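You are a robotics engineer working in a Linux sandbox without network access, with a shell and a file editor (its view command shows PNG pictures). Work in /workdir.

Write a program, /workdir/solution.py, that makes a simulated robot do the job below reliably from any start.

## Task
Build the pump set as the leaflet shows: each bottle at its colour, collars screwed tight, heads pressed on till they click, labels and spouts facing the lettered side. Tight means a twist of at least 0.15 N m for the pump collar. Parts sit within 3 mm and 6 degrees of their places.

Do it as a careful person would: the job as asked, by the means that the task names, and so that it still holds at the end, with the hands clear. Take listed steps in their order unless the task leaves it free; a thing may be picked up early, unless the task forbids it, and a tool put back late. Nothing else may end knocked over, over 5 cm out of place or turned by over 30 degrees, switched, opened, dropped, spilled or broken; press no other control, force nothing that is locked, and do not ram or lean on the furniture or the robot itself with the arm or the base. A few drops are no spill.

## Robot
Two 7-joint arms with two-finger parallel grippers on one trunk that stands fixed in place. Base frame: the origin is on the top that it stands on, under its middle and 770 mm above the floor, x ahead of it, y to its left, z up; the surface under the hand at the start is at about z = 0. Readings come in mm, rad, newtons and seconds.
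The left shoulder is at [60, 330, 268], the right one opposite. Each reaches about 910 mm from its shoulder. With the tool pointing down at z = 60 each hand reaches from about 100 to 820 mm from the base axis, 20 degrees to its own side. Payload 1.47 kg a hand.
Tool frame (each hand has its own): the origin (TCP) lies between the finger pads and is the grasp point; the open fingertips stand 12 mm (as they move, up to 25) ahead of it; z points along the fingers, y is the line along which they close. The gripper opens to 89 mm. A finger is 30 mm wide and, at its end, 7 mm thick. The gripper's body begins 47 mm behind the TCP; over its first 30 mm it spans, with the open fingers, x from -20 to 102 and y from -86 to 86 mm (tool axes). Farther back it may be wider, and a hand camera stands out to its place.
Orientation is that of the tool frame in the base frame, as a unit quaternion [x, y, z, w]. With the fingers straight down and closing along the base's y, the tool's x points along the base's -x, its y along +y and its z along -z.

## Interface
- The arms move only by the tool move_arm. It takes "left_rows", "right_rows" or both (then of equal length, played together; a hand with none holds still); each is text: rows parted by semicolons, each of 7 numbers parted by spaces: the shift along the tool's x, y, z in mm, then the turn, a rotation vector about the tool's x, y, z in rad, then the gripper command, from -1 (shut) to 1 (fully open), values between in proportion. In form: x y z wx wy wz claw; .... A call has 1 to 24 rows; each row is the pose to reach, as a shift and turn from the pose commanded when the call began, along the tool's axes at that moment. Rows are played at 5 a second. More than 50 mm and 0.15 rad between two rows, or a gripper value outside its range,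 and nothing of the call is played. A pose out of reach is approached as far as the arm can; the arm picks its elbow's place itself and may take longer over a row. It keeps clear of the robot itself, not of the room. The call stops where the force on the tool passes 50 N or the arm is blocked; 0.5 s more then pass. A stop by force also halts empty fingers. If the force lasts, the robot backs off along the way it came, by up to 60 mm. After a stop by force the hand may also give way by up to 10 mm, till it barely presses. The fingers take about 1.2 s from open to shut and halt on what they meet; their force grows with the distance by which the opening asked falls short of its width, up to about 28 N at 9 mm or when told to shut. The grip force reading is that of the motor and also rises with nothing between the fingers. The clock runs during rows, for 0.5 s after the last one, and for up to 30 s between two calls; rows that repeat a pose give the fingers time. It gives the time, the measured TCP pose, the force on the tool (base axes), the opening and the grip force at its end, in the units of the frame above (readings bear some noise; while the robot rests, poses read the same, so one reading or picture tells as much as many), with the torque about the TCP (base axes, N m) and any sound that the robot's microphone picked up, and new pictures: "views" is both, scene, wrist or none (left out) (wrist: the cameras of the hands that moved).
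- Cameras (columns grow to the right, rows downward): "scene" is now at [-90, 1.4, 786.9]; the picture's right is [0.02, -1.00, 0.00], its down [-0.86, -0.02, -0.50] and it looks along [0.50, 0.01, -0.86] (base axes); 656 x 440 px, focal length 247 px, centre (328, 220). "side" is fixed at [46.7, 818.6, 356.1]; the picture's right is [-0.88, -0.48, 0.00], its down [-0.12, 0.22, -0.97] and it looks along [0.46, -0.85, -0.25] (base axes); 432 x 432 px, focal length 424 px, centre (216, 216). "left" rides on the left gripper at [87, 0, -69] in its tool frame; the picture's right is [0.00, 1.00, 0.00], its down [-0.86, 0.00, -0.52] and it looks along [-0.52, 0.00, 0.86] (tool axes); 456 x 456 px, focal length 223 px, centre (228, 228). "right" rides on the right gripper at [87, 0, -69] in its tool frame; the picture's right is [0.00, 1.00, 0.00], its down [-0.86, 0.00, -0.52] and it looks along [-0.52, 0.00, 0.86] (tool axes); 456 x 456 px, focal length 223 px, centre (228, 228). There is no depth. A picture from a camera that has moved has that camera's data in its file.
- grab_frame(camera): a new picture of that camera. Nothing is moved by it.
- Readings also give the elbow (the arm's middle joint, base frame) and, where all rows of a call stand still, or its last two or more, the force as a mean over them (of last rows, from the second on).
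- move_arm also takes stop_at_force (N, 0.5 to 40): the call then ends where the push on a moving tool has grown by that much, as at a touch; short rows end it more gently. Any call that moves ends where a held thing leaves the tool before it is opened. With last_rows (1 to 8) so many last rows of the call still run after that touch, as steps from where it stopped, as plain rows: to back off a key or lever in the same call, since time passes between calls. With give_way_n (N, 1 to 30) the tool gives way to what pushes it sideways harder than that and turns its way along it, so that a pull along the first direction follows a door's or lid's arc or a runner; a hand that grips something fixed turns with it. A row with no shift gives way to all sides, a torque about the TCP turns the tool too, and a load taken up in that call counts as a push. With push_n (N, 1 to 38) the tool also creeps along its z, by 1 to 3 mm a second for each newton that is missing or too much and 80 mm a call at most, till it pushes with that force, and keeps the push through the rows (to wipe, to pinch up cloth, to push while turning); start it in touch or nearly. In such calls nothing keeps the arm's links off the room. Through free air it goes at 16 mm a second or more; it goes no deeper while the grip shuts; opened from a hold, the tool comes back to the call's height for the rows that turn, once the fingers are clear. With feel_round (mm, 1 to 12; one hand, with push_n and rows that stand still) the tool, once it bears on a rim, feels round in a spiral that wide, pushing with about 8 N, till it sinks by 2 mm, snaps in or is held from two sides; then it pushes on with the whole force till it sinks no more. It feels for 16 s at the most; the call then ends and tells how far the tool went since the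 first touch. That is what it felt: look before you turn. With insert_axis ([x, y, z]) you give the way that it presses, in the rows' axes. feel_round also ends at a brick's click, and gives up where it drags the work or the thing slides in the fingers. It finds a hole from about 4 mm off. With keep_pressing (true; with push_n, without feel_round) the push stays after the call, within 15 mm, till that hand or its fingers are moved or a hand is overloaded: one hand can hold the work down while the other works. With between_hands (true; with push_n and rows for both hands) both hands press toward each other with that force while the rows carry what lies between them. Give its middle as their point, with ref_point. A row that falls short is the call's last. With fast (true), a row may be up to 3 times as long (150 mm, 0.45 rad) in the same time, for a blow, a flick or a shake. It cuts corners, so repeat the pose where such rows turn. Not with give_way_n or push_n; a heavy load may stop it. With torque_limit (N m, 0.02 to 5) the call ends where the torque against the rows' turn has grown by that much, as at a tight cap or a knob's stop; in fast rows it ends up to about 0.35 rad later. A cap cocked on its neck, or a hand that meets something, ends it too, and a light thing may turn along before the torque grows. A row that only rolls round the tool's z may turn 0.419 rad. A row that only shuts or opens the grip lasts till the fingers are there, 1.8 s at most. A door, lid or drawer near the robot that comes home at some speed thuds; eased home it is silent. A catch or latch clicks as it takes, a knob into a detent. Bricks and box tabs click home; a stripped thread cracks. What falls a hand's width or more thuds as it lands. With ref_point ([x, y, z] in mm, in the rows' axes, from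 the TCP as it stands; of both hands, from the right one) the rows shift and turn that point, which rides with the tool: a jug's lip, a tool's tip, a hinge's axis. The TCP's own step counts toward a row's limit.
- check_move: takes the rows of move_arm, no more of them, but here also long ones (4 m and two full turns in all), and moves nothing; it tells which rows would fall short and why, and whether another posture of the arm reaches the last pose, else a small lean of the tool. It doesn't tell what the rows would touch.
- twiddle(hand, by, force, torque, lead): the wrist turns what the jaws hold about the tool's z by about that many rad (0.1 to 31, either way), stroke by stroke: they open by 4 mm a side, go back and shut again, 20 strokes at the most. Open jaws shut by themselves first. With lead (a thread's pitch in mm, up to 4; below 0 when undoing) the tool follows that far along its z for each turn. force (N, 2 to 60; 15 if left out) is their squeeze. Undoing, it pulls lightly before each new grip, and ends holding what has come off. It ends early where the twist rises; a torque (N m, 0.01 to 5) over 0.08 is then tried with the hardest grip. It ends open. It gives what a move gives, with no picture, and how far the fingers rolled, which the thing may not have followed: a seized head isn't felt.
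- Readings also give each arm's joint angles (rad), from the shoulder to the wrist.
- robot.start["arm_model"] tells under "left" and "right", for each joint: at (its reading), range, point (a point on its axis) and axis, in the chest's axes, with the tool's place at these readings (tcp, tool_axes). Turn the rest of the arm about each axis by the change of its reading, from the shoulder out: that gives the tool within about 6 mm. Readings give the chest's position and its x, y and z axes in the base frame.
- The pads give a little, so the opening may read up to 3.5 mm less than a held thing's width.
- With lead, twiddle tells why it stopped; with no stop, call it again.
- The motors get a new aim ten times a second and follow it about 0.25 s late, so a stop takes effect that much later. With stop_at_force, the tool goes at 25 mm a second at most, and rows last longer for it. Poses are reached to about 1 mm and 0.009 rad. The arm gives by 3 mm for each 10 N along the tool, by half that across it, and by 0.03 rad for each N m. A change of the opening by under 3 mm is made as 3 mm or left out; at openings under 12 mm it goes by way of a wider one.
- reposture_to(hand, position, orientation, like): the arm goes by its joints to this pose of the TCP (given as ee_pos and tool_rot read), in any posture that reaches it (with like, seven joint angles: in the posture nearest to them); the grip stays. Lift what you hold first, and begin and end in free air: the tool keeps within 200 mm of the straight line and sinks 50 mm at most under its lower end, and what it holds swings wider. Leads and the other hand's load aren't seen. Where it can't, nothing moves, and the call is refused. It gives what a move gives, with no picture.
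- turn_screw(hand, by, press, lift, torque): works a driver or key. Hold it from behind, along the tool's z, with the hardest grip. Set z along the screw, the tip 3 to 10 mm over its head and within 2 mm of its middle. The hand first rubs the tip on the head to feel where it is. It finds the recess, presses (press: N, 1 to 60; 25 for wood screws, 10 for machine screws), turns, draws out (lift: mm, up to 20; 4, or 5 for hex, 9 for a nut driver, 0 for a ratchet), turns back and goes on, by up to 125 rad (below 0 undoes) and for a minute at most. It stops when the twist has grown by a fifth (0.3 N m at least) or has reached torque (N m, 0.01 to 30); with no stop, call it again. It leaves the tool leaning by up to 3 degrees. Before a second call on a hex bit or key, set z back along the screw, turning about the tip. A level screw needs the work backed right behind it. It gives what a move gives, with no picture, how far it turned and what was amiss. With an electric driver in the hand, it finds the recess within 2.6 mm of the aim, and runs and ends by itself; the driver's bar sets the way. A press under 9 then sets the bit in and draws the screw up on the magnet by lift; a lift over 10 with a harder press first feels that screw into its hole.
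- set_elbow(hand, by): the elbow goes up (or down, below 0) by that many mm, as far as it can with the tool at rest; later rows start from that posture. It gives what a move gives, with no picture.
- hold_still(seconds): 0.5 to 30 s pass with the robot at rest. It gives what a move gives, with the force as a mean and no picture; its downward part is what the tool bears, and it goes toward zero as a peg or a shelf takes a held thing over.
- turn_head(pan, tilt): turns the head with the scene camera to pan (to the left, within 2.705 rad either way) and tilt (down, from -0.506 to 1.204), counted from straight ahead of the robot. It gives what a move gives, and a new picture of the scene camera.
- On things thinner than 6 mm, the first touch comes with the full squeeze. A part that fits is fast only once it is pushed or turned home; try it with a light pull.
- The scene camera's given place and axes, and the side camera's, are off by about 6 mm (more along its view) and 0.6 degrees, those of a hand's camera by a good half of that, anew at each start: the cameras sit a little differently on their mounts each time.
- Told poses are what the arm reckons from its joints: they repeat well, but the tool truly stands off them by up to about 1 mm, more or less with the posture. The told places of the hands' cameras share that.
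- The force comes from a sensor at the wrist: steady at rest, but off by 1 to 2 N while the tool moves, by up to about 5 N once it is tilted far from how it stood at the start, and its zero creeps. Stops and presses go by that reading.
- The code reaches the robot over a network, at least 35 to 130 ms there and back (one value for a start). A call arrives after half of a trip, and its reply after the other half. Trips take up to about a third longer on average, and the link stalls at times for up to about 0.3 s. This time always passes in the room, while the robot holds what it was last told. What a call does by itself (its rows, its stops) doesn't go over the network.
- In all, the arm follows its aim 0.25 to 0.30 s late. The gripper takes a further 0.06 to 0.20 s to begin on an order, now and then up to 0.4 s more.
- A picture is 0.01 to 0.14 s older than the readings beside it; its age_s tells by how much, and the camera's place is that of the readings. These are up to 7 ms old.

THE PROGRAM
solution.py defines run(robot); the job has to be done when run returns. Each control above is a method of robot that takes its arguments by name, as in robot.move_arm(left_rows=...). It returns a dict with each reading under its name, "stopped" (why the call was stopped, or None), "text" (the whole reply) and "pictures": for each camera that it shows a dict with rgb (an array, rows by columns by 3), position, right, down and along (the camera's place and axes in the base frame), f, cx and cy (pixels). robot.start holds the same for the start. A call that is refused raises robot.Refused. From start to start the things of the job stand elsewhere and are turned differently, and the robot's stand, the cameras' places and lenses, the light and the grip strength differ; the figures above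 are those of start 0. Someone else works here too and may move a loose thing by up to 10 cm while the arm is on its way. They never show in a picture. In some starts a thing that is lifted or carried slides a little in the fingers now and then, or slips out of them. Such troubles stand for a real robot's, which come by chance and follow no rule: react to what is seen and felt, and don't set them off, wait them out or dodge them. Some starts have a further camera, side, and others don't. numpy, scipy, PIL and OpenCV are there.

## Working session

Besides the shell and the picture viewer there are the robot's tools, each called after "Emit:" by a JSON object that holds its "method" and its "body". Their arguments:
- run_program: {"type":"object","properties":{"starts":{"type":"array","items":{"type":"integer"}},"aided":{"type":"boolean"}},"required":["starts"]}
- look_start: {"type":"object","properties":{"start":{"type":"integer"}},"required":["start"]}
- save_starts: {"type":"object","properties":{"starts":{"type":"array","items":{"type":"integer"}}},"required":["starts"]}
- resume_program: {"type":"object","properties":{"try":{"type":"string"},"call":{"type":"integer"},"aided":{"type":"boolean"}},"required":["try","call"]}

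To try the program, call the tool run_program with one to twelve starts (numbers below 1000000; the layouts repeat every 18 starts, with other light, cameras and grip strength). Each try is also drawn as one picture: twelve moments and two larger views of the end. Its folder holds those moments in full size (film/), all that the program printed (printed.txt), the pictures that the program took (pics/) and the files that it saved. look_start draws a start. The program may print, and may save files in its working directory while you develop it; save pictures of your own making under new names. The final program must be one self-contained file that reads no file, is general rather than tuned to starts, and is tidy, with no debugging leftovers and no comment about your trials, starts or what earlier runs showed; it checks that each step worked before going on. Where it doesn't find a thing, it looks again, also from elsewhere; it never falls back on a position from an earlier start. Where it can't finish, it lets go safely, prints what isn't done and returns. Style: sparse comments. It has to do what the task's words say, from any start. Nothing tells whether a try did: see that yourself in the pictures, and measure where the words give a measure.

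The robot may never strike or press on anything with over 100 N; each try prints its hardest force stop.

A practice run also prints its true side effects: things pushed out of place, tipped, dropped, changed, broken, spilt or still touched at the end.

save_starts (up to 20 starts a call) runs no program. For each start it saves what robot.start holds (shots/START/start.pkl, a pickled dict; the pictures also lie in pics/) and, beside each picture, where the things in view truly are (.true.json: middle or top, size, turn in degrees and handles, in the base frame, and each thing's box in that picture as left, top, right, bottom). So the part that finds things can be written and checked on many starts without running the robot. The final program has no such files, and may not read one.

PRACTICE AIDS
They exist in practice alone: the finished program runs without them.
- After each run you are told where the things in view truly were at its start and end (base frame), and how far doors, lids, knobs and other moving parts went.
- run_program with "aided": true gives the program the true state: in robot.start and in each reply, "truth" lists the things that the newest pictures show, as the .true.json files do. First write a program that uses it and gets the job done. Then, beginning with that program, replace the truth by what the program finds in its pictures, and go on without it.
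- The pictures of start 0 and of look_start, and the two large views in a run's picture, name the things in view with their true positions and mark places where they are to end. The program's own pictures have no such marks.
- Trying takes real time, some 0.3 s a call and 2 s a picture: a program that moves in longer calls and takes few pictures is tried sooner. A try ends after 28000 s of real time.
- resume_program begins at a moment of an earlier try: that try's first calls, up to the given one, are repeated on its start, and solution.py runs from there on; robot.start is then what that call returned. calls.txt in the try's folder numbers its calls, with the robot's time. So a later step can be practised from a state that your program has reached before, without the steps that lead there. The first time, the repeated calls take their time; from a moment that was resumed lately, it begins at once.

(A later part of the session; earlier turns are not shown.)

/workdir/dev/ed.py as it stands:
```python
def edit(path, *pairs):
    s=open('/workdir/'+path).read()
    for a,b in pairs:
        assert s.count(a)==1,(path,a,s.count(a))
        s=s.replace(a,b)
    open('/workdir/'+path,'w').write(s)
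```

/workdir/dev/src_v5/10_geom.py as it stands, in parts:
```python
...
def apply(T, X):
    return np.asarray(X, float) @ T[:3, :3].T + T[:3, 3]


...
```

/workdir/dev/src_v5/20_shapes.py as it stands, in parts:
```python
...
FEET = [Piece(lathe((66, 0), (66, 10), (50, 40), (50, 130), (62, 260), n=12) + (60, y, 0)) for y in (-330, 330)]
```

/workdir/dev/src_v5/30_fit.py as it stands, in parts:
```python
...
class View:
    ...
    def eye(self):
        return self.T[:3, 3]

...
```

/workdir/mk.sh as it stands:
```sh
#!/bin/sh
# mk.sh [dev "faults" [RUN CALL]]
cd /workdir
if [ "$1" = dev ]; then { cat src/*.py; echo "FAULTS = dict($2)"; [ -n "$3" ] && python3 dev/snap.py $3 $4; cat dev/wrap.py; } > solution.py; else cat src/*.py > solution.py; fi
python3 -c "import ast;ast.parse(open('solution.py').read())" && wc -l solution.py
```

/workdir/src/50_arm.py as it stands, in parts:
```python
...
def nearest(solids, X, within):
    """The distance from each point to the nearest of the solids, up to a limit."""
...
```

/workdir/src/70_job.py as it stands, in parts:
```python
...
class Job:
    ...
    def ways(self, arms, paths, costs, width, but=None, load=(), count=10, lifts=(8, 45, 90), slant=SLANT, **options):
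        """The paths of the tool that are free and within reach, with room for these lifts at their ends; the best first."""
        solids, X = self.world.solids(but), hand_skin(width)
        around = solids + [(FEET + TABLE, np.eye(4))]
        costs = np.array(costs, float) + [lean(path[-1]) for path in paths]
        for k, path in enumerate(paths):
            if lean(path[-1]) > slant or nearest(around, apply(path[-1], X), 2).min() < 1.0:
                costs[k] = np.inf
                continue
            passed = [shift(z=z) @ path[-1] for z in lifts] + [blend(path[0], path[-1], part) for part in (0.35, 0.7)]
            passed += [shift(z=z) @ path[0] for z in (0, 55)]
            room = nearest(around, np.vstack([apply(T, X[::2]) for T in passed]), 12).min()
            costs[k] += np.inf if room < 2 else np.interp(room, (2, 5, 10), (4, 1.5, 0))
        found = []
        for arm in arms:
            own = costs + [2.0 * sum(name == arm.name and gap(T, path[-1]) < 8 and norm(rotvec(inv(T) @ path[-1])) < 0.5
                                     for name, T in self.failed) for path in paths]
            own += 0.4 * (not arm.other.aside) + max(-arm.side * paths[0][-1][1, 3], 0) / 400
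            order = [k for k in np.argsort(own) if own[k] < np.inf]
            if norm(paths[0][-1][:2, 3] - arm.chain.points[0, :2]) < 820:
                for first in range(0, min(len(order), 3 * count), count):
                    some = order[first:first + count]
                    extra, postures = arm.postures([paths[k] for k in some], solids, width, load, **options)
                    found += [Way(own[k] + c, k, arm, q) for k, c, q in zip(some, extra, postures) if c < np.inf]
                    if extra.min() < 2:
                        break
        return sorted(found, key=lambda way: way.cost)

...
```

```bash
cd /workdir/dev; export OMP_NUM_THREADS=1 OPENBLAS_NUM_THREADS=1; python3 - <<'EOF'
from ed import edit
edit('src/70_job.py',('''            costs[k] += np.inf if room < 2 else np.interp(room, (2, 5, 10), (4, 1.5, 0))
''','''            costs[k] += np.inf if room < 2 else np.interp(room, (2, 5, 10), (4, 1.5, 0))
            costs[k] += 6 * (nearest([(FEET, np.eye(4))], apply(path[-1], X[::2]), 15).min() < 14)
'''))
EOF
(python3 fake.py 0,1,2,3,4,5,6,7,8 > f1.txt 2>&1 & python3 fake.py 9,10,11,12,13,14,15,16,17 > f2.txt 2>&1; wait); cat f1.txt f2.txt | sed 's/ [0-9]*s / /' > f_after.txt; sed 's/ [0-9]*s / /' f_before.txt | diff - f_after.txt | cut -c1-250; cd ..; ./mk.sh dev
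```

```text
11c11
< 10 246 tL0.9>0.1 pL0.2>0.3 oL2.6>0.3 dR0.5>0.3 dR0.1>0.3 dR0.1>1.1 cR1.3>0.4 cR2.3>0.6 cR0.7>1.1 hL1.3>0.2 hL0.7>0.3 hRg7.3>2.5>1.3
---
> 10 239 tL0.9>0.1 pL0.2>0.3 oL2.6>0.3 dR0.5>0.3 dR0.1>0.3 dR0.1>1.1 cR1.3>0.4 cR2.3>0.6 cR0.7>1.1 hL1.3>0.2 hL0.7>0.3 hRg5.5>1.4>0.7
15c15
< 13 251 tL2.4>0.9 pL1.0>1.0 oL3.2>2.4 dL0.5>0.4 dL0.5>1.4 dL1.3>2.0 cR3.4>1.3 cL2.4>0.7 cR1.3>2.5 hR3.8>1.5 hR0.5>0.8 hR1.7>1.4
---
> 13 245 tL2.4>0.9 pL1.0>1.0 oL3.5>1.9 dL0.4>0.3 dL0.5>1.4 dL1.3>2.0 cR3.4>1.3 cL2.4>0.7 cR1.3>2.5 hR9.8>1.5 hR0.5>0.8 hR1.7>1.4
2107 solution.py
```

Emit:
{"method": "run_program", "body": {"starts": [205,206,207,208,209,210,211,212]}}

```text
start 205: the program ran to its end; ended at 852 s after 486 calls; force stops 0; side effects: none; picture: runs/046_start205/film.png
truly, at the start (base frame, mm): pump caddy middle [341.0, 119.0, 20.0], turned -12.0 degrees; teal pump bottle middle [314.0, 377.0, 64.0], turned 25.0 degrees; dip tube pump middle [391.0, -137.0, 81.0], turned -86.0 degrees; purple pump bottle middle [516.0, 415.0, 24.0], turned 29.0 degrees; dip tube pump middle [396.0, -199.0, 81.0], turned -86.0 degrees; orange pump bottle middle [188.0, 361.0, 64.0], turned 71.0 degrees; dip tube pump middle [400.0, -260.0, 81.0], turned -86.0 degrees; pump collar middle [335.0, -109.0, 18.0], turned -118.0 degrees; pump head middle [201.0, -47.0, 11.0], turned -79.0 degrees; pump collar middle [285.0, -223.0, 18.0], turned 38.0 degrees; pump head middle [206.0, -205.0, 19.0], turned 66.0 degrees; pump collar middle [289.0, -310.0, 18.0], turned 112.0 degrees; pump head middle [212.0, -322.0, 19.0], turned -6.0 degrees; pump parts rack middle [306.0, -205.0, 56.0], turned -86.0 degrees; leaflet middle [637.0, 153.0, 133.0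], turned -81.0 degrees; bottle board middle [320.0, 341.0, 4.0], turned -83.0 degrees
truly, at the end (base frame, mm): pump caddy middle [341.0, 119.0, 20.0], turned -12.0 degrees; teal pump bottle middle [269.0, 135.0, 68.0], turned -12.0 degrees; dip tube pump middle [269.0, 135.0, 93.0], turned -102.0 degrees; purple pump bottle middle [341.0, 119.0, 68.0], turned -11.0 degrees; dip tube pump middle [341.0, 119.0, 93.0], turned -11.0 degrees; orange pump bottle middle [413.0, 102.0, 68.0], turned -12.0 degrees; dip tube pump middle [414.0, 103.0, 93.0], turned -42.0 degrees; pump collar middle [341.0, 119.0, 120.0], turned -46.0 degrees; pump head middle [411.0, 89.0, 160.0], turned -12.0 degrees; pump collar middle [269.0, 135.0, 120.0], turned 138.0 degrees; pump head middle [266.0, 122.0, 161.0], turned -13.0 degrees; pump collar middle [413.0, 102.0, 120.0], turned 113.0 degrees; pump head middle [338.0, 106.0, 161.0], turned -12.0 degrees; sand satin eyeshadow palette lid middle [215.0, -634.0, 205.0], turned to -0.0 degrees (shut 0.0, open 115.0); sand satin eyeshadow palette middle [215.0, -634.0, 197.0], turned -90.0 degrees; striped box lid middle [255.0, -715.0, 377.0], turned -115.0 degrees
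truly, parts that move: sand satin eyeshadow palette lid turns from 0 (shut) to 115 (open) degrees: -0 at the start, -0 to -0 on the way, -0 at the end; white drawer unit top drawer slides from 0 (shut) to 250 (open) mm: -0 at the start, -0 to -0 on the way, -0 at the end
The pump set is built.

start 206: the simulator could not run this start; take another

start 207: the simulator could not run this start; take another

start 208: the simulator could not run this start; take another

start 209: the simulator could not run this start; take another

start 210: the simulator could not run this start; take another

start 211: the program ran to its end; ended at 1400 s after 763 calls; force stops 0; side effects: none; picture: runs/046_start211/film.png
truly, at the start (base frame, mm): pump caddy middle [260.0, 206.0, 20.0], turned -159.0 degrees; teal pump bottle middle [262.0, 363.0, 64.0], turned 141.0 degrees; dip tube pump middle [312.0, -79.0, 81.0], turned -90.0 degrees; purple pump bottle middle [342.0, 378.0, 64.0], turned -137.0 degrees; dip tube pump middle [312.0, -141.0, 81.0], turned -90.0 degrees; orange pump bottle middle [166.0, 426.0, 64.0], turned -99.0 degrees; dip tube pump middle [312.0, -203.0, 81.0], turned -90.0 degrees; pump collar middle [239.0, -31.0, 16.0], turned -142.0 degrees; pump head middle [166.0, -30.0, 19.0], turned -180.0 degrees; pump collar middle [182.0, -188.0, 18.0], turned -179.0 degrees; pump head middle [130.0, -123.0, 19.0], turned -33.0 degrees; pump collar middle [250.0, -229.0, 18.0], turned 148.0 degrees; pump head middle [172.0, -238.0, 19.0], turned 81.0 degrees; leaflet middle [560.0, 155.0, 133.0], turned -92.0 degrees; pump parts rack middle [222.0, -141.0, 56.0], turned -90.0 degrees; bottle board middle [264.0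, 392.0, 4.0], turned -87.0 degrees
truly, at the end (base frame, mm): pump caddy middle [260.0, 206.0, 20.0], turned -159.0 degrees; teal pump bottle middle [329.0, 233.0, 68.0], turned -158.0 degrees; dip tube pump middle [329.0, 233.0, 93.0], turned -38.0 degrees; purple pump bottle middle [260.0, 206.0, 68.0], turned -158.0 degrees; dip tube pump middle [260.0, 207.0, 93.0], turned -38.0 degrees; orange pump bottle middle [191.0, 179.0, 68.0], turned -159.0 degrees; dip tube pump middle [191.0, 179.0, 93.0], turned -122.0 degrees; pump collar middle [191.0, 179.0, 120.0], turned 128.0 degrees; pump head middle [255.0, 219.0, 161.0], turned -159.0 degrees; pump collar middle [260.0, 206.0, 120.0], turned -88.0 degrees; pump head middle [323.0, 245.0, 161.0], turned -158.0 degrees; pump collar middle [329.0, 233.0, 120.0], turned -87.0 degrees; pump head middle [186.0, 192.0, 162.0], turned -159.0 degrees; striped box lid middle [205.0, -665.0, 377.0], turned -115.0 degrees; striped box middle [205.0, -665.0, 325.0], turned -115.0 degrees; sand satin eyeshadow palette lid middle [165.0, -584.0, 205.0], turned to -0.0 degrees (shut 0.0, open 115.0)
truly, parts that move: sand satin eyeshadow palette lid turns from 0 (shut) to 115 (open) degrees: -0 at the start, -0 to -0 on the way, -0 at the end; white drawer unit top drawer slides from 0 (shut) to 250 (open) mm: -0 at the start, -0 to -0 on the way, -0 at the end
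[320] the collar has moved
[592] the collar lies awkwardly
[737] the collar slipped from the fingers
[846] the collar lies awkwardly
[1040] the head wasn't taken
[1186] the right hand doesn't get where it should
[1306] the head lies awkwardly
The pump set is built.

start 212: the simulator could not run this start; take another
```

```bash
cd /workdir; df -h . /tmp | cat; free -m; du -sh runs; ls -d runs/046*; for d in runs/046*; do echo $d; ls $d | tr '\n' ' '; echo; done; ps aux --sort=-%mem | head -5 | cut -c1-160
```

```text
Filesystem      Size  Used Avail Use% Mounted on
/dev/vda        252G   11G   71G  13% /
/dev/vda        252G   11G   71G  13% /
               total        used        free      shared  buff/cache   available
Mem:            3984         352        3590          13         276        3631
Swap:              0           0           0
8.2G	runs
runs/046_start205
runs/046_start206
runs/046_start207
runs/046_start208
runs/046_start209
runs/046_start210
runs/046_start211
runs/046_start212
runs/046_start205
calls.txt film film.png log.txt pics printed.txt shots.pkl snaps.pkl solution.py 
runs/046_start206
log.txt pics printed.txt solution.py 
runs/046_start207
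log.txt pics printed.txt solution.py 
runs/046_start208
log.txt pics printed.txt solution.py 
runs/046_start209
log.txt pics printed.txt solution.py 
runs/046_start210
log.txt pics printed.txt solution.py 
runs/046_start211
calls.txt film film.png log.txt pics printed.txt shots.pkl snaps.pkl solution.py 
runs/046_start212
log.txt pics printed.txt solution.py 
USER       PID %CPU %MEM    VSZ   RSS TTY      STAT START   TIME COMMAND
root         1  0.4  0.3  67928 14752 ?        S<Ll Dec25   4:16 /process_api --firecracker-init --addr 0.0.0.0:2024 --max-ws-buffer-size 32768 --block-local-co
agent     4635  0.0  0.1   7112  4236 ?        R    05:27   0:00 ps aux --sort=-%mem
agent     4637  0.0  0.0   7696  3412 ?        S    05:27   0:00 cut -c1-160
```

```bash
cd /workdir; for s in 205 211; do echo == $s; awk '/^  #/{n=$1} /^!!|^\*\*/{print n,$0}' runs/046_start$s/log.txt; grep -c "" runs/046_start$s/log.txt; tail -1 runs/046_start$s/log.txt; done;  grep -v "shot\|repo\|(sup\|peek\|OFF" runs/046_start211/log.txt | awk "/install \['collar', 0/{f=1} f" | grep -v "^ caddy\|^     \(pump\|teal\|purp\|oran\)\|tighten" | cut -c1-190 | head -150
```

```text
== 205
794
end t 852 cpu 419 move errors [0.53 1.56 8.2 ]
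== 211
#202 !! Surprise ('the collar has moved',) track<pick<fetch<install
#304 !! Setback ('the collar lies awkwardly',) install
#381 !! Surprise ('the collar slipped from the fingers',) swing<travel<go<insert<install
#437 !! Setback ('the collar lies awkwardly',) install
#551 !! Surprise ("the head wasn't taken",) take<pick<fetch<install<fit_head
#634 !! Surprise ("the right hand doesn't get where it should",) reach<pick<fetch<install<fit_head
#697 !! Setback ('the head lies awkwardly',) install<fit_head
1140
end t 1400 cpu 467 move errors [0.55 1.17 6.46]
== call 197 t 313 cpu 43 install ['collar', 0]
 examined collar [ 182.7 -187.5    7.7] yaw -1.0 tilt 0.0
 plan collar ('left', np.float64(2.6), 'to put it in its place', 'lean 14', array([ 1.3 ,  0.04, -0.03,  2.04,  0.21,  0.88,  2.31]))
  #198 [315.4] l move rise<travel<go<pick<fetch<install p[189.4, 180.9, 226.2] w30.4 F[-0.7, 0.3, 0.1]  
 track collar [ 182.6 -187.3    7.7] yaw -1.1 tilt 0.0 (no truth)
  #201 [320.4] l move reach<pick<fetch<install p[187.4, -177.4, 85.7] w45.2 F[-0.4, 0.2, 0.2]  
!! Surprise ('the collar has moved',) track<pick<fetch<install
  #203 [321.9] l move rise<survey p[187.6, -176.9, 230.2] w45.2 F[-0.2, 0.3, -0.4]  
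  #204 [323.5] l move grip<survey p[187.1, -177.3, 230.7] w88.7 F[-0.5, 0.3, -0.1]  
 on_seat collar 0 sup 0.31 n 292 off [ 1.  -0.   0.6] [327.7 233.2 116.7] yaw -162.1 tilt 3.3 (no truth)
survey: caddy [259.6 206.9   0. ] yaw -158.9 tilt 0.0 rack [ 222.6 -141.2   -0.7] yaw -89.5 tilt 0.1 tray [264.2 392.6  -0.9] yaw 92.6 tilt 0.0 
     collar [239.8 -35.5   6.8] yaw 1.9 tilt 29.6 False
     collar [ 250.1 -229.4    8. ] yaw 3.1 tilt 0.0 True
     collar [ 270.9 -181.     8.4] yaw 4.5 tilt 0.0 True
     head [ 137.6 -112.1    6.8] yaw -33.0 tilt 0.0 True
     head [ 159.1 -236.2    6.6] yaw 81.6 tilt 0.0 True
     head [165.7 -43.6   6.6] yaw -179.8 tilt 0.0 True
 examined collar [ 250.1 -229.4    8. ] yaw 3.1 tilt 0.0
 plan collar ('right', np.float64(4.5), 'to put it in its place', 'lean 14', array([ 1.06, -0.51, -0.13,  2.51,  2.8 , -1.08, -1.71]))
 track collar [ 250.  -228.6    8. ] yaw 3.1 tilt 0.0 (no truth)
  #248 [432.5] r move reach<pick<fetch<install p[239.9, -225.4, 86.7] w45.5 F[-0.8, 0.3, 0.2]  
 track collar [ 250.  -228.8    8.1] yaw 3.0 tilt 0.0 (no truth)
  #250 [469.4] r move take<pick<fetch<install p[242.7, -226.3, 70.2] w45.5 F[-0.7, 0.8, 0.0]  
  #251 [477.7] r move take<pick<fetch<install p[249.0, -229.1, 43.5] w45.5 F[-0.6, 0.8, 0.2] {'stop_at_force': 6} stopped in row 5 (right hand): the force on the tool changed by as much as w
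  #252 [478.9] r move grip<take<pick<fetch<install p[249.8, -228.6, 43.9] w33.1 F[-0.3, 0.6, 0.0]  
  #253 [480.1] r move lift<pick<fetch<install p[249.6, -228.3, 63.5] w33.1 F[-0.5, 0.7, 0.1]  
  #254 [481.8] r move rise<travel<go<insert<install p[250.7, -227.9, 235.0] w33.1 F[-0.4, 0.4, 0.2]  
    first 0.67 best 0.84 n 174 of 101
 load collar slid [-1.   0.4  0.9] [1.1 2.4 0. ] [329.2 232.4 200.4] yaw 141.2 tilt 2.7 (no truth)
 on_seat pump 0 sup 0.71 n 28 off [-0.3 -0.2 -0. ] [328.7 233.3 124.1] yaw -158.7 tilt 0.0 (no truth)
  #261 [495.3] r move reach<insert<install p[329.2, 232.7, 202.9] w32.8 F[-0.3, 0.1, -0.2] {'stop_at_force': 8} 
    first 0.71 best 0.85 n 173 of 96
 load collar slid [-0.7  0.3  0.9] [ 0.7  1.8 -0. ] [329.  233.4 168.9] yaw 141.1 tilt 0.6 (no truth)
 on_seat pump 0 sup 1.00 n 18 off [ 0.2 -0.4 -0. ] [328.1 233.4 124.1] yaw -158.7 tilt 0.0 (no truth)
  #263 [498.0] r move reach<insert<install p[328.0, 232.8, 202.8] w32.8 F[-0.2, 0.2, -0.4] {'stop_at_force': 8} 
  #264 [501.4] r move lower<insert<install p[328.7, 233.0, 151.2] w32.8 F[-0.1, 0.5, 0.4] {'stop_at_force': 4} stopped in row 12 (right hand): the force on the tool changed by as much as was
  #265 [502.8] r move grip<let_go<insert<install p[328.7, 233.1, 151.2] w45.2 F[-0.2, 0.5, 0.0]  
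  #266 [504.6] r move let_go<insert<install p[334.4, 221.7, 193.9] w45.2 F[-0.1, 0.1, -0.5]  
 on_seat collar 0 sup 0.86 n 129 off [-0.8  0.3  1.4] [329.  233.1 117.5] yaw -159.1 tilt 0.0 (no truth)
 on_seat collar 0 sup 0.67 n 117 off [-0.6  0.7  0.3] [329.6 233.  116.4] yaw -158.6 tilt 0.0 (no truth)
 on_seat collar 0 sup 0.86 n 113 off [0.9 0.6 2.1] [328.2 232.6 112.1] yaw -158.9 tilt 0.0 (no truth)
== call 289 t 560 cpu 385 install ['collar', 1]
 examined collar [ 270.9 -181.     8.4] yaw 4.5 tilt 0.0
 plan collar ('left', np.float64(18.1), 'to get it out of a tight spot', 'lean 46', array([ 1.4 , -0.17,  0.08,  2.4 , -1.09,  0.7 ,  1.75]))
  #290 [563.9] l move rise<travel<go<pick<fetch<install p[329.2, 232.9, 226.4] w49.6 F[-0.4, 0.3, -0.1]  
 track collar [ 271.8 -181.9    8.4] yaw 4.5 tilt 0.0 (no truth)
  #293 [571.1] l move reach<pick<fetch<install p[198.4, -139.9, 116.1] w39.7 F[-0.5, 0.6, -0.7]  
 track collar [ 270.5 -181.5    8.4] yaw 4.7 tilt 0.0 (no truth)
  #295 [574.1] l move take<pick<fetch<install p[247.5, -168.3, 59.2] w39.7 F[-0.6, 0.6, -0.1]  
  #296 [576.0] l move take<pick<fetch<install p[264.4, -178.5, 39.5] w39.7 F[-0.3, 0.6, -0.1] {'stop_at_force': 6} 
  #297 [577.4] l move grip<take<pick<fetch<install p[264.4, -178.6, 39.6] w33.9 F[-0.5, 0.6, -0.1]  
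  #298 [580.8] l move pick<fetch<install p[196.7, -139.3, 119.5] w33.9 F[-0.4, 0.5, -0.4]  
  #299 [582.4] l move rise<travel<go<put_down<install p[196.8, -139.4, 233.4] w33.9 F[-0.3, 0.5, -0.3]  
  #301 [585.4] l move put_down<install p[343.6, 88.2, 71.1] w33.6 F[-0.2, 0.5, -0.2]  
  #302 [588.3] l move put_down<install p[343.9, 88.2, 31.3] w33.6 F[-0.3, 0.3, 0.1] {'stop_at_force': 3} stopped in row 9 (left hand): the force on the tool changed by as much as was asked; 
  #303 [589.5] l move grip<let_go<put_down<install p[344.0, 88.3, 31.2] w39.7 F[-0.2, 0.5, -0.1]  
  #304 [592.4] l move let_go<put_down<install p[268.0, 68.1, 107.2] w39.7 F[-0.5, 0.5, -0.4]  
!! Setback ('the collar lies awkwardly',) install
 examined collar [350.1  90.    0.5] yaw -0.1 tilt 0.0
 plan collar ('left', np.float64(0.1), 'to put it in its place', 'lean 0', array([ 0.69, -0.31, -0.  ,  2.36, -0.  ,  1.1 ,  1.87]))
  #318 [617.4] l move rise<travel<go<pick<fetch<install p[350.2, 89.9, 226.3] w39.7 F[-0.6, 0.5, -0.3]  
 track collar [350.7  90.1   0.5] yaw -0.0 tilt 0.0 (no truth)
  #321 [620.7] l move reach<pick<fetch<install p[350.9, 90.3, 75.2] w44.7 F[-0.5, 0.4, -0.2]  
 track collar [349.9  90.    0.5] yaw -0.2 tilt 0.0 (no truth)
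  #323 [622.3] l move take<pick<fetch<install p[350.0, 89.8, 57.8] w44.7 F[-0.6, 0.3, -0.2]  
  #324 [624.2] l move take<pick<fetch<install p[349.7, 89.9, 29.9] w44.7 F[-0.6, 0.3, -0.3] {'stop_at_force': 6} 
  #325 [625.9] l move grip<take<pick<fetch<install p[349.7, 89.9, 29.8] w32.8 F[-0.4, 0.2, -0.2]  
  #326 [627.5] l move lift<pick<fetch<install p[350.5, 89.6, 49.5] w32.8 F[-0.5, 0.2, -0.4]  
  #327 [629.3] l move rise<travel<go<insert<install p[350.0, 89.7, 229.2] w32.8 F[-0.6, 0.3, -0.4]  
    first 1.00 best 0.93 n 160 of 8
 load collar slid [-0.  -0.1  0.8] [ 0.2 -0.1  0. ] [259.7 206.5 200.4] yaw 51.2 tilt 0.3 (no truth)
 on_seat pump 1 sup 0.91 n 45 off [-0.2 -0.4 -0. ] [259.5 207.2 124. ] yaw -158.9 tilt 0.0 (no truth)
  #330 [633.5] l move reach<insert<install p[259.7, 207.1, 197.1] w32.8 F[-0.5, 0.4, -0.4] {'stop_at_force': 8} 
    first 0.91 best 0.93 n 159 of 3
 load collar slid [-0.  -0.1  0.7] [ 0.4 -0.2  0. ] [259.7 207.  168.5] yaw 50.9 tilt 0.4 (no truth)
 on_seat pump 1 sup 0.78 n 32 off [ 0.2 -0.5 -0. ] [259.6 207.  124. ] yaw -158.9 tilt 0.0 (no truth)
  #332 [635.0] l move reach<insert<install p[259.6, 207.2, 197.1] w32.8 F[-0.6, 0.3, -0.6] {'stop_at_force': 8} 
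  #333 [638.6] l move lower<insert<install p[259.8, 206.9, 144.6] w32.8 F[-0.4, 0.0, 0.2] {'stop_at_force': 4} stopped in row 12 (left hand): the force on the tool changed by as much as was 
  #334 [639.9] l move grip<let_go<insert<install p[259.8, 206.9, 144.5] w45.2 F[-0.5, 0.3, -0.2]  
  #335 [641.7] l move let_go<insert<install p[259.3, 208.0, 190.2] w45.2 F[-0.6, 0.3, -0.4]  
 on_seat collar 1 sup 0.79 n 117 off [-0.3 -0.3  0.9] [260.  206.9 116.9] yaw -158.8 tilt 0.0 (no truth)
 on_seat collar 1 sup 0.96 n 120 off [-0.1 -0.   0.9] [259.3 206.4 117. ] yaw -159.1 tilt 0.0 (no truth)
 on_seat collar 1 sup 0.83 n 116 off [-0.7 -0.4  1.5] [259.7 207.  111.5] yaw -159.0 tilt 0.1 (no truth)
== call 358 t 701 cpu 391 install ['collar', 2]
 examined collar [239.1 -34.6   7.9] yaw -1.2 tilt 26.6
 plan collar ('right', np.float64(1.0), 'to put it in its place', 'lean 14', array([ 1.08, -0.15, -0.  ,  2.16, -0.04,  1.37, -0.83]))
  #371 [724.1] r move rise<travel<go<pick<fetch<install p[238.6, -29.9, 225.9] w49.9 F[0.2, 0.5, 0.5]  
 track collar [239.3 -34.8   7.9] yaw -1.0 tilt 26.7 (no truth)
  #374 [728.0] r move reach<pick<fetch<install p[242.6, -11.4, 78.1] w45.2 F[0.3, 0.4, 0.3]  
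 track collar [239.3 -34.5   8.1] yaw -0.9 tilt 26.8 (no truth)
  #376 [729.4] r move take<pick<fetch<install p[241.2, -14.6, 61.6] w45.2 F[0.2, 0.2, 0.7]  
  #377 [731.3] r move take<pick<fetch<install p[239.5, -21.3, 34.8] w45.2 F[0.3, 0.3, 0.1] {'stop_at_force': 6} 
  #378 [732.8] r move grip<take<pick<fetch<install p[239.3, -21.5, 34.7] w33.1 F[0.5, 0.4, -0.2]  
  #379 [734.2] r move lift<pick<fetch<install p[239.2, -21.1, 55.2] w33.1 F[0.3, 0.2, -0.3]  
  #380 [735.8] r move rise<travel<go<insert<install p[239.2, -20.9, 234.0] w33.1 F[0.3, 0.1, -0.2]  
!! Surprise ('the collar slipped from the fingers',) swing<travel<go<insert<install
  #382 [739.3] l move grip<survey p[199.9, 475.1, 370.0] w88.7 F[-0.6, 0.0, -0.3]  
  #398 [765.4] r move grip<survey p[200.4, -474.7, 369.8] w88.7 F[0.4, -0.2, 0.0]  
 on_seat collar 2 sup 0.41 n 287 off [-0.2 -1.3 -3.7] [190.1 180.9 112.3] yaw -159.7 tilt 1.8 (no truth)
survey: caddy [259.4 206.5   0. ] yaw -158.8 tilt 0.0 rack [ 222.8 -141.3   -0.5] yaw -89.4 tilt 0.1 tray [264.5 392.8  -0.9] yaw 92.6 tilt 0.0 
     collar [225.  128.1   0.5] yaw 13.6 tilt 0.0 True
     head [ 137.8 -112.1    7.3] yaw -32.8 tilt 0.0 True
     head [ 159.2 -236.3    7.3] yaw 81.4 tilt 0.0 True
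     head [166.3 -43.9   7.5] yaw -179.6 tilt 0.0 True
 examined collar [225.  128.1   0.5] yaw 13.6 tilt 0.0
 plan collar ('left', np.float64(15.9), 'to get it out of a tight spot', 'lean 14', array([ 0.99, -0.43,  0.  ,  2.42, -0.08,  1.39, -0.3 ]))
 track collar [226.  128.2   0.5] yaw 13.7 tilt 0.0 (no truth)
  #426 [826.2] l move reach<pick<fetch<install p[233.7, 100.5, 101.6] w40.0 F[-0.6, 0.3, -0.5]  
 track collar [225.8 127.5   0.5] yaw 13.6 tilt 0.0 (no truth)
  #428 [828.1] l move take<pick<fetch<install p[230.6, 108.8, 65.8] w40.0 F[-0.5, 0.3, -0.5]  
  #429 [829.9] l move take<pick<fetch<install p[229.2, 115.2, 39.5] w40.0 F[-0.4, 0.2, -0.4] {'stop_at_force': 6} 
  #430 [831.3] l move grip<take<pick<fetch<install p[229.4, 115.4, 39.4] w33.9 F[-0.7, 0.3, -0.1]  
  #431 [833.7] l move pick<fetch<install p[232.7, 100.1, 106.2] w33.9 F[-0.6, 0.1, -0.6]  
  #432 [835.4] l move rise<travel<go<put_down<install p[232.7, 100.5, 238.2] w33.9 F[-0.7, 0.1, -0.5]  
  #434 [839.1] l move put_down<install p[352.9, 77.2, 78.8] w33.9 F[-0.6, 0.2, -0.6]  
  #435 [841.9] l move put_down<install p[352.4, 78.0, 39.4] w33.9 F[-0.9, 0.7, 0.6] {'stop_at_force': 3} stopped in row 9 (left hand): the force on the tool changed by as much as was asked; 
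  #436 [844.4] l move grip<let_go<put_down<install p[353.6, 78.1, 39.3] w39.7 F[-0.5, 0.2, -0.3]  
  #437 [846.5] l move let_go<put_down<install p[357.3, 62.5, 102.4] w39.7 F[-0.5, 0.3, -0.4]  
!! Setback ('the collar lies awkwardly',) install
 examined collar [348.9  91.2  -0.2] yaw -5.5 tilt 0.0
 plan collar ('left', np.float64(0.1), 'to put it in its place', 'lean 0', array([ 0.69, -0.32,  0.  ,  2.36,  0.  ,  1.1 ,  1.38]))
  #450 [867.6] l move rise<travel<go<pick<fetch<install p[348.8, 90.8, 226.7] w39.7 F[-0.7, 0.3, -0.1]  
 track collar [348.8  91.5  -0.3] yaw -5.3 tilt 0.0 (no truth)
  #453 [870.7] l move reach<pick<fetch<install p[348.1, 91.6, 73.6] w44.7 F[-0.8, 0.4, -0.5]  
 track collar [348.8  91.3  -0.3] yaw -5.1 tilt 0.0 (no truth)
  #455 [872.2] l move take<pick<fetch<install p[348.5, 91.2, 57.0] w44.7 F[-0.6, 0.4, -0.4]  
  #456 [874.1] l move take<pick<fetch<install p[348.5, 91.4, 28.8] w44.7 F[-0.6, 0.1, -0.3] {'stop_at_force': 6} 
  #457 [875.7] l move grip<take<pick<fetch<install p[348.5, 91.4, 28.8] w33.9 F[-0.7, 0.2, -0.3]  
  #458 [877.0] l move lift<pick<fetch<install p[348.5, 91.4, 48.8] w33.9 F[-0.9, 0.4, -0.7]  
  #459 [879.0] l move rise<travel<go<insert<install p[347.8, 91.5, 228.4] w33.9 F[-0.5, 0.2, -0.7]  
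    first 0.78 best 0.93 n 159 of 12
 load collar slid [-0.1 -0.   0.3] [ 0.3 -0.2  0. ] [190.6 179.4 200.5] yaw -98.7 tilt 0.6 (no truth)
 on_seat pump 2 sup 0.66 n 44 off [-0.1  0.2 -0. ] [191.  180.  124.1] yaw -158.8 tilt 0.0 (no truth)
  #467 [893.7] l move reach<insert<install p[191.1, 179.5, 198.3] w32.8 F[-0.9, 0.0, -0.4] {'stop_at_force': 8} 
    first 0.66 best 0.92 n 159 of 3
 load collar slid [-0.1 -0.   0.3] [ 0.3 -0.2  0. ] [191.  179.7 169.3] yaw -98.7 tilt 0.1 (no truth)
 on_seat pump 2 sup 0.66 n 32 off [ 0.   0.6 -0. ] [191.1 179.5 124. ] yaw -158.8 tilt 0.0 (no truth)
  #469 [895.0] l move reach<insert<install p[191.2, 179.6, 198.4] w32.8 F[-0.8, 0.2, -0.6] {'stop_at_force': 8} 
  #470 [898.1] l move lower<insert<install p[191.3, 179.5, 152.6] w32.8 F[-0.8, 0.2, -0.7] {'stop_at_force': 4} stopped in row 12 (left hand): the force on the tool changed by as much as was
  #471 [899.2] l move lower<insert<install p[192.3, 179.1, 155.1] w32.8 F[-1.0, 0.2, -0.4]  
  #472 [900.6] l move lower<insert<install p[192.5, 178.5, 153.0] w32.8 F[-0.9, 0.3, 0.1] {'stop_at_force': 3} stopped in row 3 (left hand): the force on the tool changed by as much as was a
  #473 [901.8] l move lower<insert<install p[190.1, 179.9, 154.4] w32.8 F[-0.9, 0.2, -0.6]  
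  #474 [903.4] l move lower<insert<install p[190.2, 179.6, 149.3] w32.8 F[-0.8, 0.3, -0.4] {'stop_at_force': 3} 
  #475 [904.9] l move lower<insert<install p[189.9, 180.2, 145.1] w32.8 F[-0.9, 0.4, 0.2] {'stop_at_force': 4} stopped in row 2 (left hand): the force on the tool changed by as much as was a
  #476 [906.2] l move grip<let_go<insert<install p[189.9, 180.2, 145.1] w45.2 F[-0.7, 0.4, -0.4]  
  #477 [908.0] l move let_go<insert<install p[190.2, 180.0, 190.1] w45.2 F[-0.9, 0.2, -0.4]  
 on_seat collar 2 sup 0.84 n 116 off [ 1.  -0.1  1. ] [190.  180.1 117. ] yaw -158.1 tilt 0.0 (no truth)
 on_seat collar 2 sup 0.82 n 115 off [ 0.7 -0.4  0.7] [189.4 180.4 116.6] yaw -158.8 tilt 0.1 (no truth)
 on_seat collar 2 sup 0.81 n 115 off [1.  0.5 1.9] [189.4 179.3 111.9] yaw -157.8 tilt 0.1 (no truth)
== call 507 t 974 cpu 417 fit_head [0]
```

```bash
cd /workdir; for s in 205 206 207 208 209 210 211 212; do echo == $s; ls -l --time-style=full-iso runs/046_start$s/log.txt | cut -c30-70; grep "^== call" runs/046_start$s/log.txt | awk '{printf "%s/%s/%s ", $3,$5,$7}'; echo; tail -2 runs/046_start$s/log.txt | cut -c1-200; tail -5 runs/046_start$s/printed.txt; done; grep "^== call" runs/038_start202/log.txt | awk '{printf "%s/%s/%s ", $3,$5,$7}'; uptime
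```

```text
== 205
3 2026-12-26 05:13:35.115525445 +0000 run
0/0/1 80/137/26 125/208/35 146/242/37 150/246/37 169/272/38 191/305/39 210/332/41 241/373/42 261/419/43 280/441/44 300/556/391 319/589/395 339/641/396 376/693/400 413/745/403 471/836/416 474/839/417 477/843/418 
  #482 [851.9] l repo swing<swing<travel<park<finish p[200.3, 475.0, 370.1] w36.4 F[-0.1, -0.2, 0.9]  
end t 852 cpu 419 move errors [0.53 1.56 8.2 ]
The pump set is built.
== 206
3 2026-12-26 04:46:47.735466697 +0000 run
0/0/0 80/150/37 120/208/44 146/248/48 150/255/48 171/291/51 190/319/55 209/349/59 228/374/62 248/422/287 
 on_seat collar 0 sup 0.73 n 116 off [-0.6  0.5 -0.6] [426.1   2.4 109.5] yaw -179.5 tilt 0.1 (no truth)
== call 248 t 422 cpu 287 install ['collar', 1]
== 207
1 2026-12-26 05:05:15.775507195 +0000 run
0/0/1 79/150/37 98/178/40 141/250/47 145/254/47 164/283/51 183/310/53 202/338/54 228/369/56 248/414/250 
 examined collar [ 404.4 -396.7    8.5] yaw 0.6 tilt 0.0
 plan collar ('right', np.float64(2.4), 'to put it in its place', 'lean 14', array([-0.36, -0.66,  0.11,  2.67,  0.17,  0.89,  2.78]))
== 208
4 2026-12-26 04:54:41.435484010 +0000 run
0/0/0 80/143/28 99/176/31 125/217/35 129/221/35 150/254/36 169/282/37 188/310/38 207/337/40 227/382/40 246/410/41 266/501/299 
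 on_seat collar 1 sup 0.88 n 111 off [0.5 0.4 0.8] [339.5 101.5 109.9] yaw 66.8 tilt 0.1 (no truth)
== call 266 t 501 cpu 299 install ['collar', 2]
== 209
8 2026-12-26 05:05:15.319903670 +0000 run
0/0/1 79/143/29 98/177/33 124/217/36 128/224/36 148/257/37 167/284/39 186/312/40 210/345/41 230/391/42 
 caddy [312.3 114.5  -0.5] yaw 177.8 tilt 0.1 (no truth)
 on_seat pump 1 sup 0.75 n 32 off [-0.2 -0.6 -0. ] [312.5 115.2 123.5] yaw 177.8 tilt 0.1 (no truth)
== 210
0 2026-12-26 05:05:16.107507207 +0000 run
0/0/1 79/147/30 98/178/33 124/220/36 128/224/36 149/258/38 168/287/40 187/314/41 206/342/43 228/398/254 
 examined collar [ 348.  -266.3    7.3] yaw -0.5 tilt 0.0
 plan collar ('right', np.float64(1.2), 'to put it in its place', 'lean 0', array([ 0.22, -0.62, -0.  ,  2.59, -0.  ,  1.17, -2.52]))
== 211
8 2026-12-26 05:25:20.459551225 +0000 run
0/0/1 88/156/30 111/191/34 134/224/37 138/229/37 157/256/38 176/282/39 197/313/43 267/505/384 289/560/385 336/642/391 358/701/391 478/908/416 507/974/417 538/1016/420 623/1160/437 741/1382/465 744/1385/466 747/1388/466 
  #753 [1399.7] l repo swing<swing<travel<park<finish p[199.7, 474.8, 371.0] w36.5 F[-0.4, 0.5, -0.7]  
end t 1400 cpu 467 move errors [0.55 1.17 6.46]
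[846] the collar lies awkwardly
[1040] the head wasn't taken
[1186] the right hand doesn't get where it should
[1306] the head lies awkwardly
The pump set is built.
== 212
0 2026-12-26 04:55:08.867485013 +0000 run
0/0/1 78/138/29 97/169/32 148/250/39 152/255/39 171/282/41 190/311/42 209/339/43 228/363/45 248/453/315 
== call 248 t 453 cpu 315 install ['collar', 1]
 examined collar [ 360.1 -294.     6.9] yaw 2.4 tilt 0.0
0/0/1 80/148/31 99/180/34 125/220/37 129/224/37 149/254/38 224/370/54 271/439/59 294/469/60 314/514/61 338/544/62 358/593/62 377/617/66 397/664/66 421/700/69 452/742/72 532/864/90 536/872/91 539/874/91  05:27:54 up 15:15,  0 users,  load average: 0.03, 0.40, 4.49
```

```bash
cd /workdir; for s in 205 211; do ls -l --time-style=full-iso runs/046_start$s/pics | awk '{print substr($7,1,8), $9}' | grep png | awk 'NR%6==0' | tr '\n' ' '; echo; done; for s in 206 207; do ls -l --time-style=full-iso runs/046_start$s/pics | awk '{print substr($7,1,8), $9}' | grep png | tail -12| tr '\n' ' '; echo; done
```

```text
00:00:00 012_left.png 00:00:00 036_right.png 00:00:00 073_right.png 00:00:00 103_left.png 00:00:00 142_right.png 00:00:00 169_left.png 00:00:00 194_left.png 00:00:00 223_right.png 00:00:00 250_left.png 00:00:00 282_left.png 00:00:00 319_left.png 00:00:00 355_left.png 00:00:00 391_right.png 00:00:00 433_right.png 00:00:00 477_right.png 00:00:00 525_left.png 
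00:00:00 009_left.png 00:00:00 033_right.png 00:00:00 072_right.png 00:00:00 114_left.png 00:00:00 140_left.png 00:00:00 166_left.png 00:00:00 190_left.png 00:00:00 214_left.png 00:00:00 241_left.png 00:00:00 263_right.png 00:00:00 288_right.png 00:00:00 335_left.png 00:00:00 367_left.png 00:00:00 392_right.png 00:00:00 425_right.png 00:00:00 457_right.png 00:00:00 478_left.png 00:00:00 508_left.png 00:00:00 565_left.png 00:00:00 604_right.png 00:00:00 635_right.png 00:00:00 657_left.png 00:00:00 698_right.png 00:00:00 727_right.png 00:00:00 751_right.png 00:00:00 786_left.png 00:00:00 818_left.png 
00:00:00 228_right.png 00:00:00 235_right.png 00:00:00 238_right.png 00:00:00 243_right.png 00:00:00 246_right.png 00:00:00 248_right.png 00:00:00 256_right.png 00:00:00 258_right.png 00:00:00 263_right.png 00:00:00 267_right.png 00:00:00 269_right.png 00:00:00 286_right.png 
00:00:00 218_right.png 00:00:00 226_right.png 00:00:00 228_right.png 00:00:00 233_right.png 00:00:00 236_right.png 00:00:00 239_right.png 00:00:00 246_right.png 00:00:00 248_right.png 00:00:00 261_right.png 00:00:00 264_right.png 00:00:00 266_right.png 00:00:00 283_right.png 
```

```bash
cd /workdir; cat src/10_geom.py | head -30; cat src/30_fit.py
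```

```text
"""Builds the pump set: bottles into the caddy, then pumps, collars and heads.

Lengths are in mm and angles in rad; a pose is a 4x4 matrix in the base frame.
"""
import collections
import contextlib
import functools
import itertools
import re

import cv2
import numpy as np
from scipy.linalg import block_diag
from scipy.spatial import ConvexHull
from scipy.spatial.transform import Rotation

EX, EY, EZ = np.eye(3)


# ---------------------------------------------------------------- geometry

def norm(v):
    return float(np.linalg.norm(v))


def unit(v):
    v = np.asarray(v, float)
    return v / np.maximum(np.linalg.norm(v, axis=-1, keepdims=True), 1e-12)




# ---------------------------------------------------------------- fitting shapes to pictures

class Mount:
    """Where a camera sits on what carries it, and the gains that undo its colour cast."""

    def __init__(self, told):
        self.told, self.T = told, told.copy()
        self.gains = np.ones(3, np.float32)


class View:
    def __init__(self, picture, mount, carrier, width=None):
        self.rgb = picture["rgb"].astype(np.float32)
        red, _, blue = cv2.split(self.rgb)
        self.layers = np.dstack([self.rgb, 255 * (red - blue) / (red + blue + 30)])
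        self.f, self.centre = picture["f"], np.array([picture["cx"], picture["cy"]]) - 0.5
        self.size = np.array(self.rgb.shape[1::-1])
        self.mount, self.carrier, self.width = mount, carrier, width
        self.hidden = np.zeros(self.rgb.shape[:2], np.uint8)
        if width is not None:
            self.cover(finger_pads(width) + finger_backs(width) + PALM, carrier, 3)

    @property
    def T(self):
        return self.carrier @ self.mount.T

    @property
    def eye(self):
        return self.T[:3, 3]

    def pixels(self, X):
        c = apply(inv(self.T), X)
        return self.centre + self.f * c[..., :2] / np.maximum(c[..., 2:], 1.0)

    def rays(self, uv):
        n = (np.asarray(uv, float) - self.centre) / self.f
        return np.concatenate([n, np.ones_like(n[..., :1])], -1) @ self.T[:3, :3].T

    def scale(self, X):
        """Pixels to the mm at X."""
        return self.f / max(apply(inv(self.T), X)[2], 1.0)

    def inside(self, uv, edge=2):
        return ((uv >= edge) & (uv <= self.size - 1 - edge)).all(-1)

    def sample(self, image, uv, smooth=cv2.INTER_LINEAR):
        grid = np.asarray(uv, np.float32).reshape(-1, 1, 2)
        parts = [cv2.remap(image, grid[i:i + 30000], None, smooth, borderMode=cv2.BORDER_REPLICATE)
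                 for i in range(0, len(grid), 30000)]
        return np.concatenate(parts).reshape(uv.shape[:-1] + image.shape[2:])

    def clear(self, uv):
        return self.inside(uv) & (self.sample(self.hidden, uv, cv2.INTER_NEAREST) == 0)

    def silhouette(self, pieces, T, grow=0):
        mask = np.zeros_like(self.hidden)
        for piece in pieces:
            X = apply(T, piece.points)
            if apply(inv(self.T), X)[:, 2].max() > 5:
                hull = cv2.convexHull(np.clip(self.pixels(X), -2e4, 2e4).astype(np.float32))
                cv2.fillConvexPoly(mask, np.round(hull * 16).astype(np.int32), 1, shift=4)
        return cv2.dilate(mask, disc(grow)) if grow else mask

    def cover(self, pieces, T, grow):
        self.hidden |= self.silhouette(pieces, T, grow)


def disc(r):
    return cv2.getStructuringElement(cv2.MORPH_ELLIPSE, (2 * r + 1, 2 * r + 1))


def in_sight(screens, eye, X):
    """Which points are not hidden from the eye."""
    seen = np.ones(len(X), bool)
    centre = X.mean(0)
    spread = np.linalg.norm(X - centre, axis=1).max()
    for pieces, T in screens:
        back = inv(T)
        start, ray = apply(back, eye), back[:3, :3] @ (centre - eye)
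        for piece in pieces:
            along = np.clip(np.dot(piece.middle - start, ray) / np.dot(ray, ray), 0, 1)
            if piece.facing is None and norm(start + along * ray - piece.middle) < piece.radius + spread + 1:
                seen &= piece.entry(start, (X - eye) @ T[:3, :3], 1.0) > 0.985
    return seen


def find_edges(view, at, normal, tone, span):
    """For each outline point: how far along its normal the picture's edge lies, and how strong that is."""
    wide = max(3, int(1.2 * span))
    s = np.arange(-2 * span - wide - 1, 2 * span + wide + 1.1) / 2
    line = at[:, None] + s[None, :, None] * normal[:, None]
    side = normal[:, None, ::-1] * (1, -1)
    profile = sum(view.sample(view.layers, line + k * side, cv2.INTER_CUBIC) for k in (-1, 0, 1)) / 3
    n = len(s) - 2 * wide
    slope = sum(profile[:, wide + k:][:, :n] - profile[:, wide - k:][:, :n] for k in range(1, wide + 1)) / wide
    s = s[wide:-wide]
    strength = np.where(tone.any(1)[:, None], (slope * tone[:, None]).sum(2), np.linalg.norm(slope, axis=2) / 1.5)
    peak = (strength[:, 1:-1] >= strength[:, :-2]) & (strength[:, 1:-1] > strength[:, 2:])
    merit = np.where(peak, np.minimum(strength[:, 1:-1], 40 * span) * np.exp(-0.5 * (s[1:-1] / span) ** 2), 0)
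    k, row = merit.argmax(1) + 1, np.arange(len(at))
    a, b, c = strength[row, k - 1], strength[row, k], strength[row, k + 1]
    offset = s[k] + 0.25 * np.clip((c - a) / np.maximum(2 * b - a - c, 1e-6), -1, 1)
    return offset, np.where(merit.max(1) > 0, b, 0)


class Body:
    """A shape at a pose, which a fit may change by about slack (shift and turn) and twist (a turn about its own z).

    The pose of a held body is in the tool's frame. support is the share of its outline that lies on edges.
    """

    def __init__(self, pieces, T, slack, pivot=(0, 0, 0), held=False, screens=(), twist=0.0):
        self.pieces, self.T, self.guess, self.pivot = pieces, T.copy(), T.copy(), np.array(pivot, float)
        axis = np.append(np.zeros(3), twist * T[:3, 2])
        self.spread = np.diag(np.maximum(slack, 1e-5) ** 2) + np.outer(axis, axis)
        self.held, self.screens = held, screens
        self.support, self.count, self.merit = 0.0, 0, 0.0

    def seen_from(self, view):
        return view.carrier @ self.T if self.held else self.T

    def outline(self, view, spacing=2.5):
        """The visible edge points, with their outward normals in the picture and their tones."""
        T = self.seen_from(view)
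        eye = apply(inv(T), view.eye)
        found = [(np.zeros((0, 3)), np.zeros((0, 2)), np.zeros((0, 4)))]
        for piece in self.pieces:
            if piece.facing is not None and np.dot(unit(eye - piece.middle), piece.facing) < 0.2:
                continue
            X = apply(T, piece.points)
            if apply(inv(view.T), X)[:, 2].min() < 15:
                continue
            uv = view.pixels(X)
            order = cv2.convexHull(uv.astype(np.float32), returnPoints=False)[:, 0]
            step = uv[np.roll(order, -1)] - uv[order]
            length = np.linalg.norm(step, axis=1)
            ends = np.cumsum(length)
            along = np.arange(spacing / 2, ends[-1], spacing)
            if len(along) < 3:
                continue
            i = np.searchsorted(ends, along)
            part = (1 - (ends[i] - along) / length[i])[:, None]
            P = piece.points[order[i]] * (1 - part) + piece.points[np.roll(order, -1)[i]] * part
            normal = unit(step[i])[:, ::-1] * (1, -1)
            at = view.pixels(apply(T, P))
            keep = view.inside(at) if self.held else view.clear(at)
            if not keep.any():
                continue
            P, normal, at = P[keep], normal[keep], at[keep]
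            keep = np.ones(len(P), bool)
            beside = view.rays(at + 1.5 * normal) @ T[:3, :3]
            for other in self.pieces:
                if other is piece or other.facing is not None:
                    continue
                if piece.facing is None:
                    keep &= np.isinf(other.entry(eye, beside))
                else:
                    keep &= other.entry(eye, P - eye) > 1 - 1.5 / norm(eye)
            tone = np.zeros(4) if piece.tone is None else piece.tone
            found.append((P[keep], normal[keep], np.tile(tone, (keep.sum(), 1))))
        P, normal, tone = (np.concatenate(column) for column in zip(*found))
        keep = in_sight(self.screens, apply(self.T, eye), apply(self.T, P)) if len(P) else slice(0)
        return P[keep], normal[keep], tone[keep]

    def match(self, view, within):
        """Pairs the outline's points with edges of the picture that lie within so many mm."""
        P, normal, tone = self.outline(view)
        if not len(P):
            return []
        X = apply(self.seen_from(view), P)
        at, span = view.pixels(X), np.clip(round(2 * within * view.scale(X.mean(0))) / 2, 1.5, 14)
        offset, strength = find_edges(view, at, normal, tone, span)
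        return [(view, P, normal, at + normal * offset[:, None], np.clip((strength - 6) / 20, 0, 1), span)]

    def refine(self, views, spans=(3, 2, 1, 0), mount=None):
        """Moves the body, and the camera's mount if given, till the outline lies on the pictures' edges.

        spans tells, round by round, within how many mm the edges are sought.
        """
        loose = np.array((2, 2, 3, 0.006, 0.006, 0.006) if mount else [1e-7] * 6)
        stiffness = block_diag(np.linalg.inv(self.spread), np.diag(loose ** -2))
        for within in spans:
            matches = [match for view in views for match in self.match(view, within)]
            for _ in range(4):
                centre, moved = apply(self.T, self.pivot), inv(mount.told) @ mount.T if mount else np.eye(4)
                drift = np.concatenate([centre - apply(self.guess, self.pivot), rotvec(self.T @ inv(self.guess)),
                                        moved[:3, 3], rotvec(moved)])
                H, g, hits, self.count = stiffness.copy(), stiffness @ drift, 0, 0
                for view, P, normal, edge, weight, span in matches:
                    T = self.seen_from(view)
                    X = apply(T, P)
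                    c = apply(inv(view.T), X)
                    miss = ((view.pixels(X) - edge) * normal).sum(1)
                    pull = view.f / c[:, 2:] * np.column_stack([normal, -(normal * c[:, :2]).sum(1) / c[:, 2]])
                    own = pull @ (self.T @ inv(T) @ view.T)[:3, :3].T
                    J = np.hstack([own, np.cross((P - self.pivot) @ self.T[:3, :3].T, own), -pull, -np.cross(c, pull)])
                    w = weight / (1 + (miss / (0.5 * span - 0.3)) ** 2) ** 2
                    H += J.T @ (J * w[:, None])
                    g += J.T @ (w * miss)
                    hits += ((weight > 0.2) & (np.abs(miss) < 0.9)).sum()
                    self.count += len(P)
                step = -np.linalg.solve(H, g)
                self.T = pose(centre + step[:3], step[3:6]) @ pose(-centre) @ self.T
                self.support = hits / max(self.count, 1)
                if mount:
                    mount.T = mount.T @ pose(step[6:9], step[9:])
        return self
```

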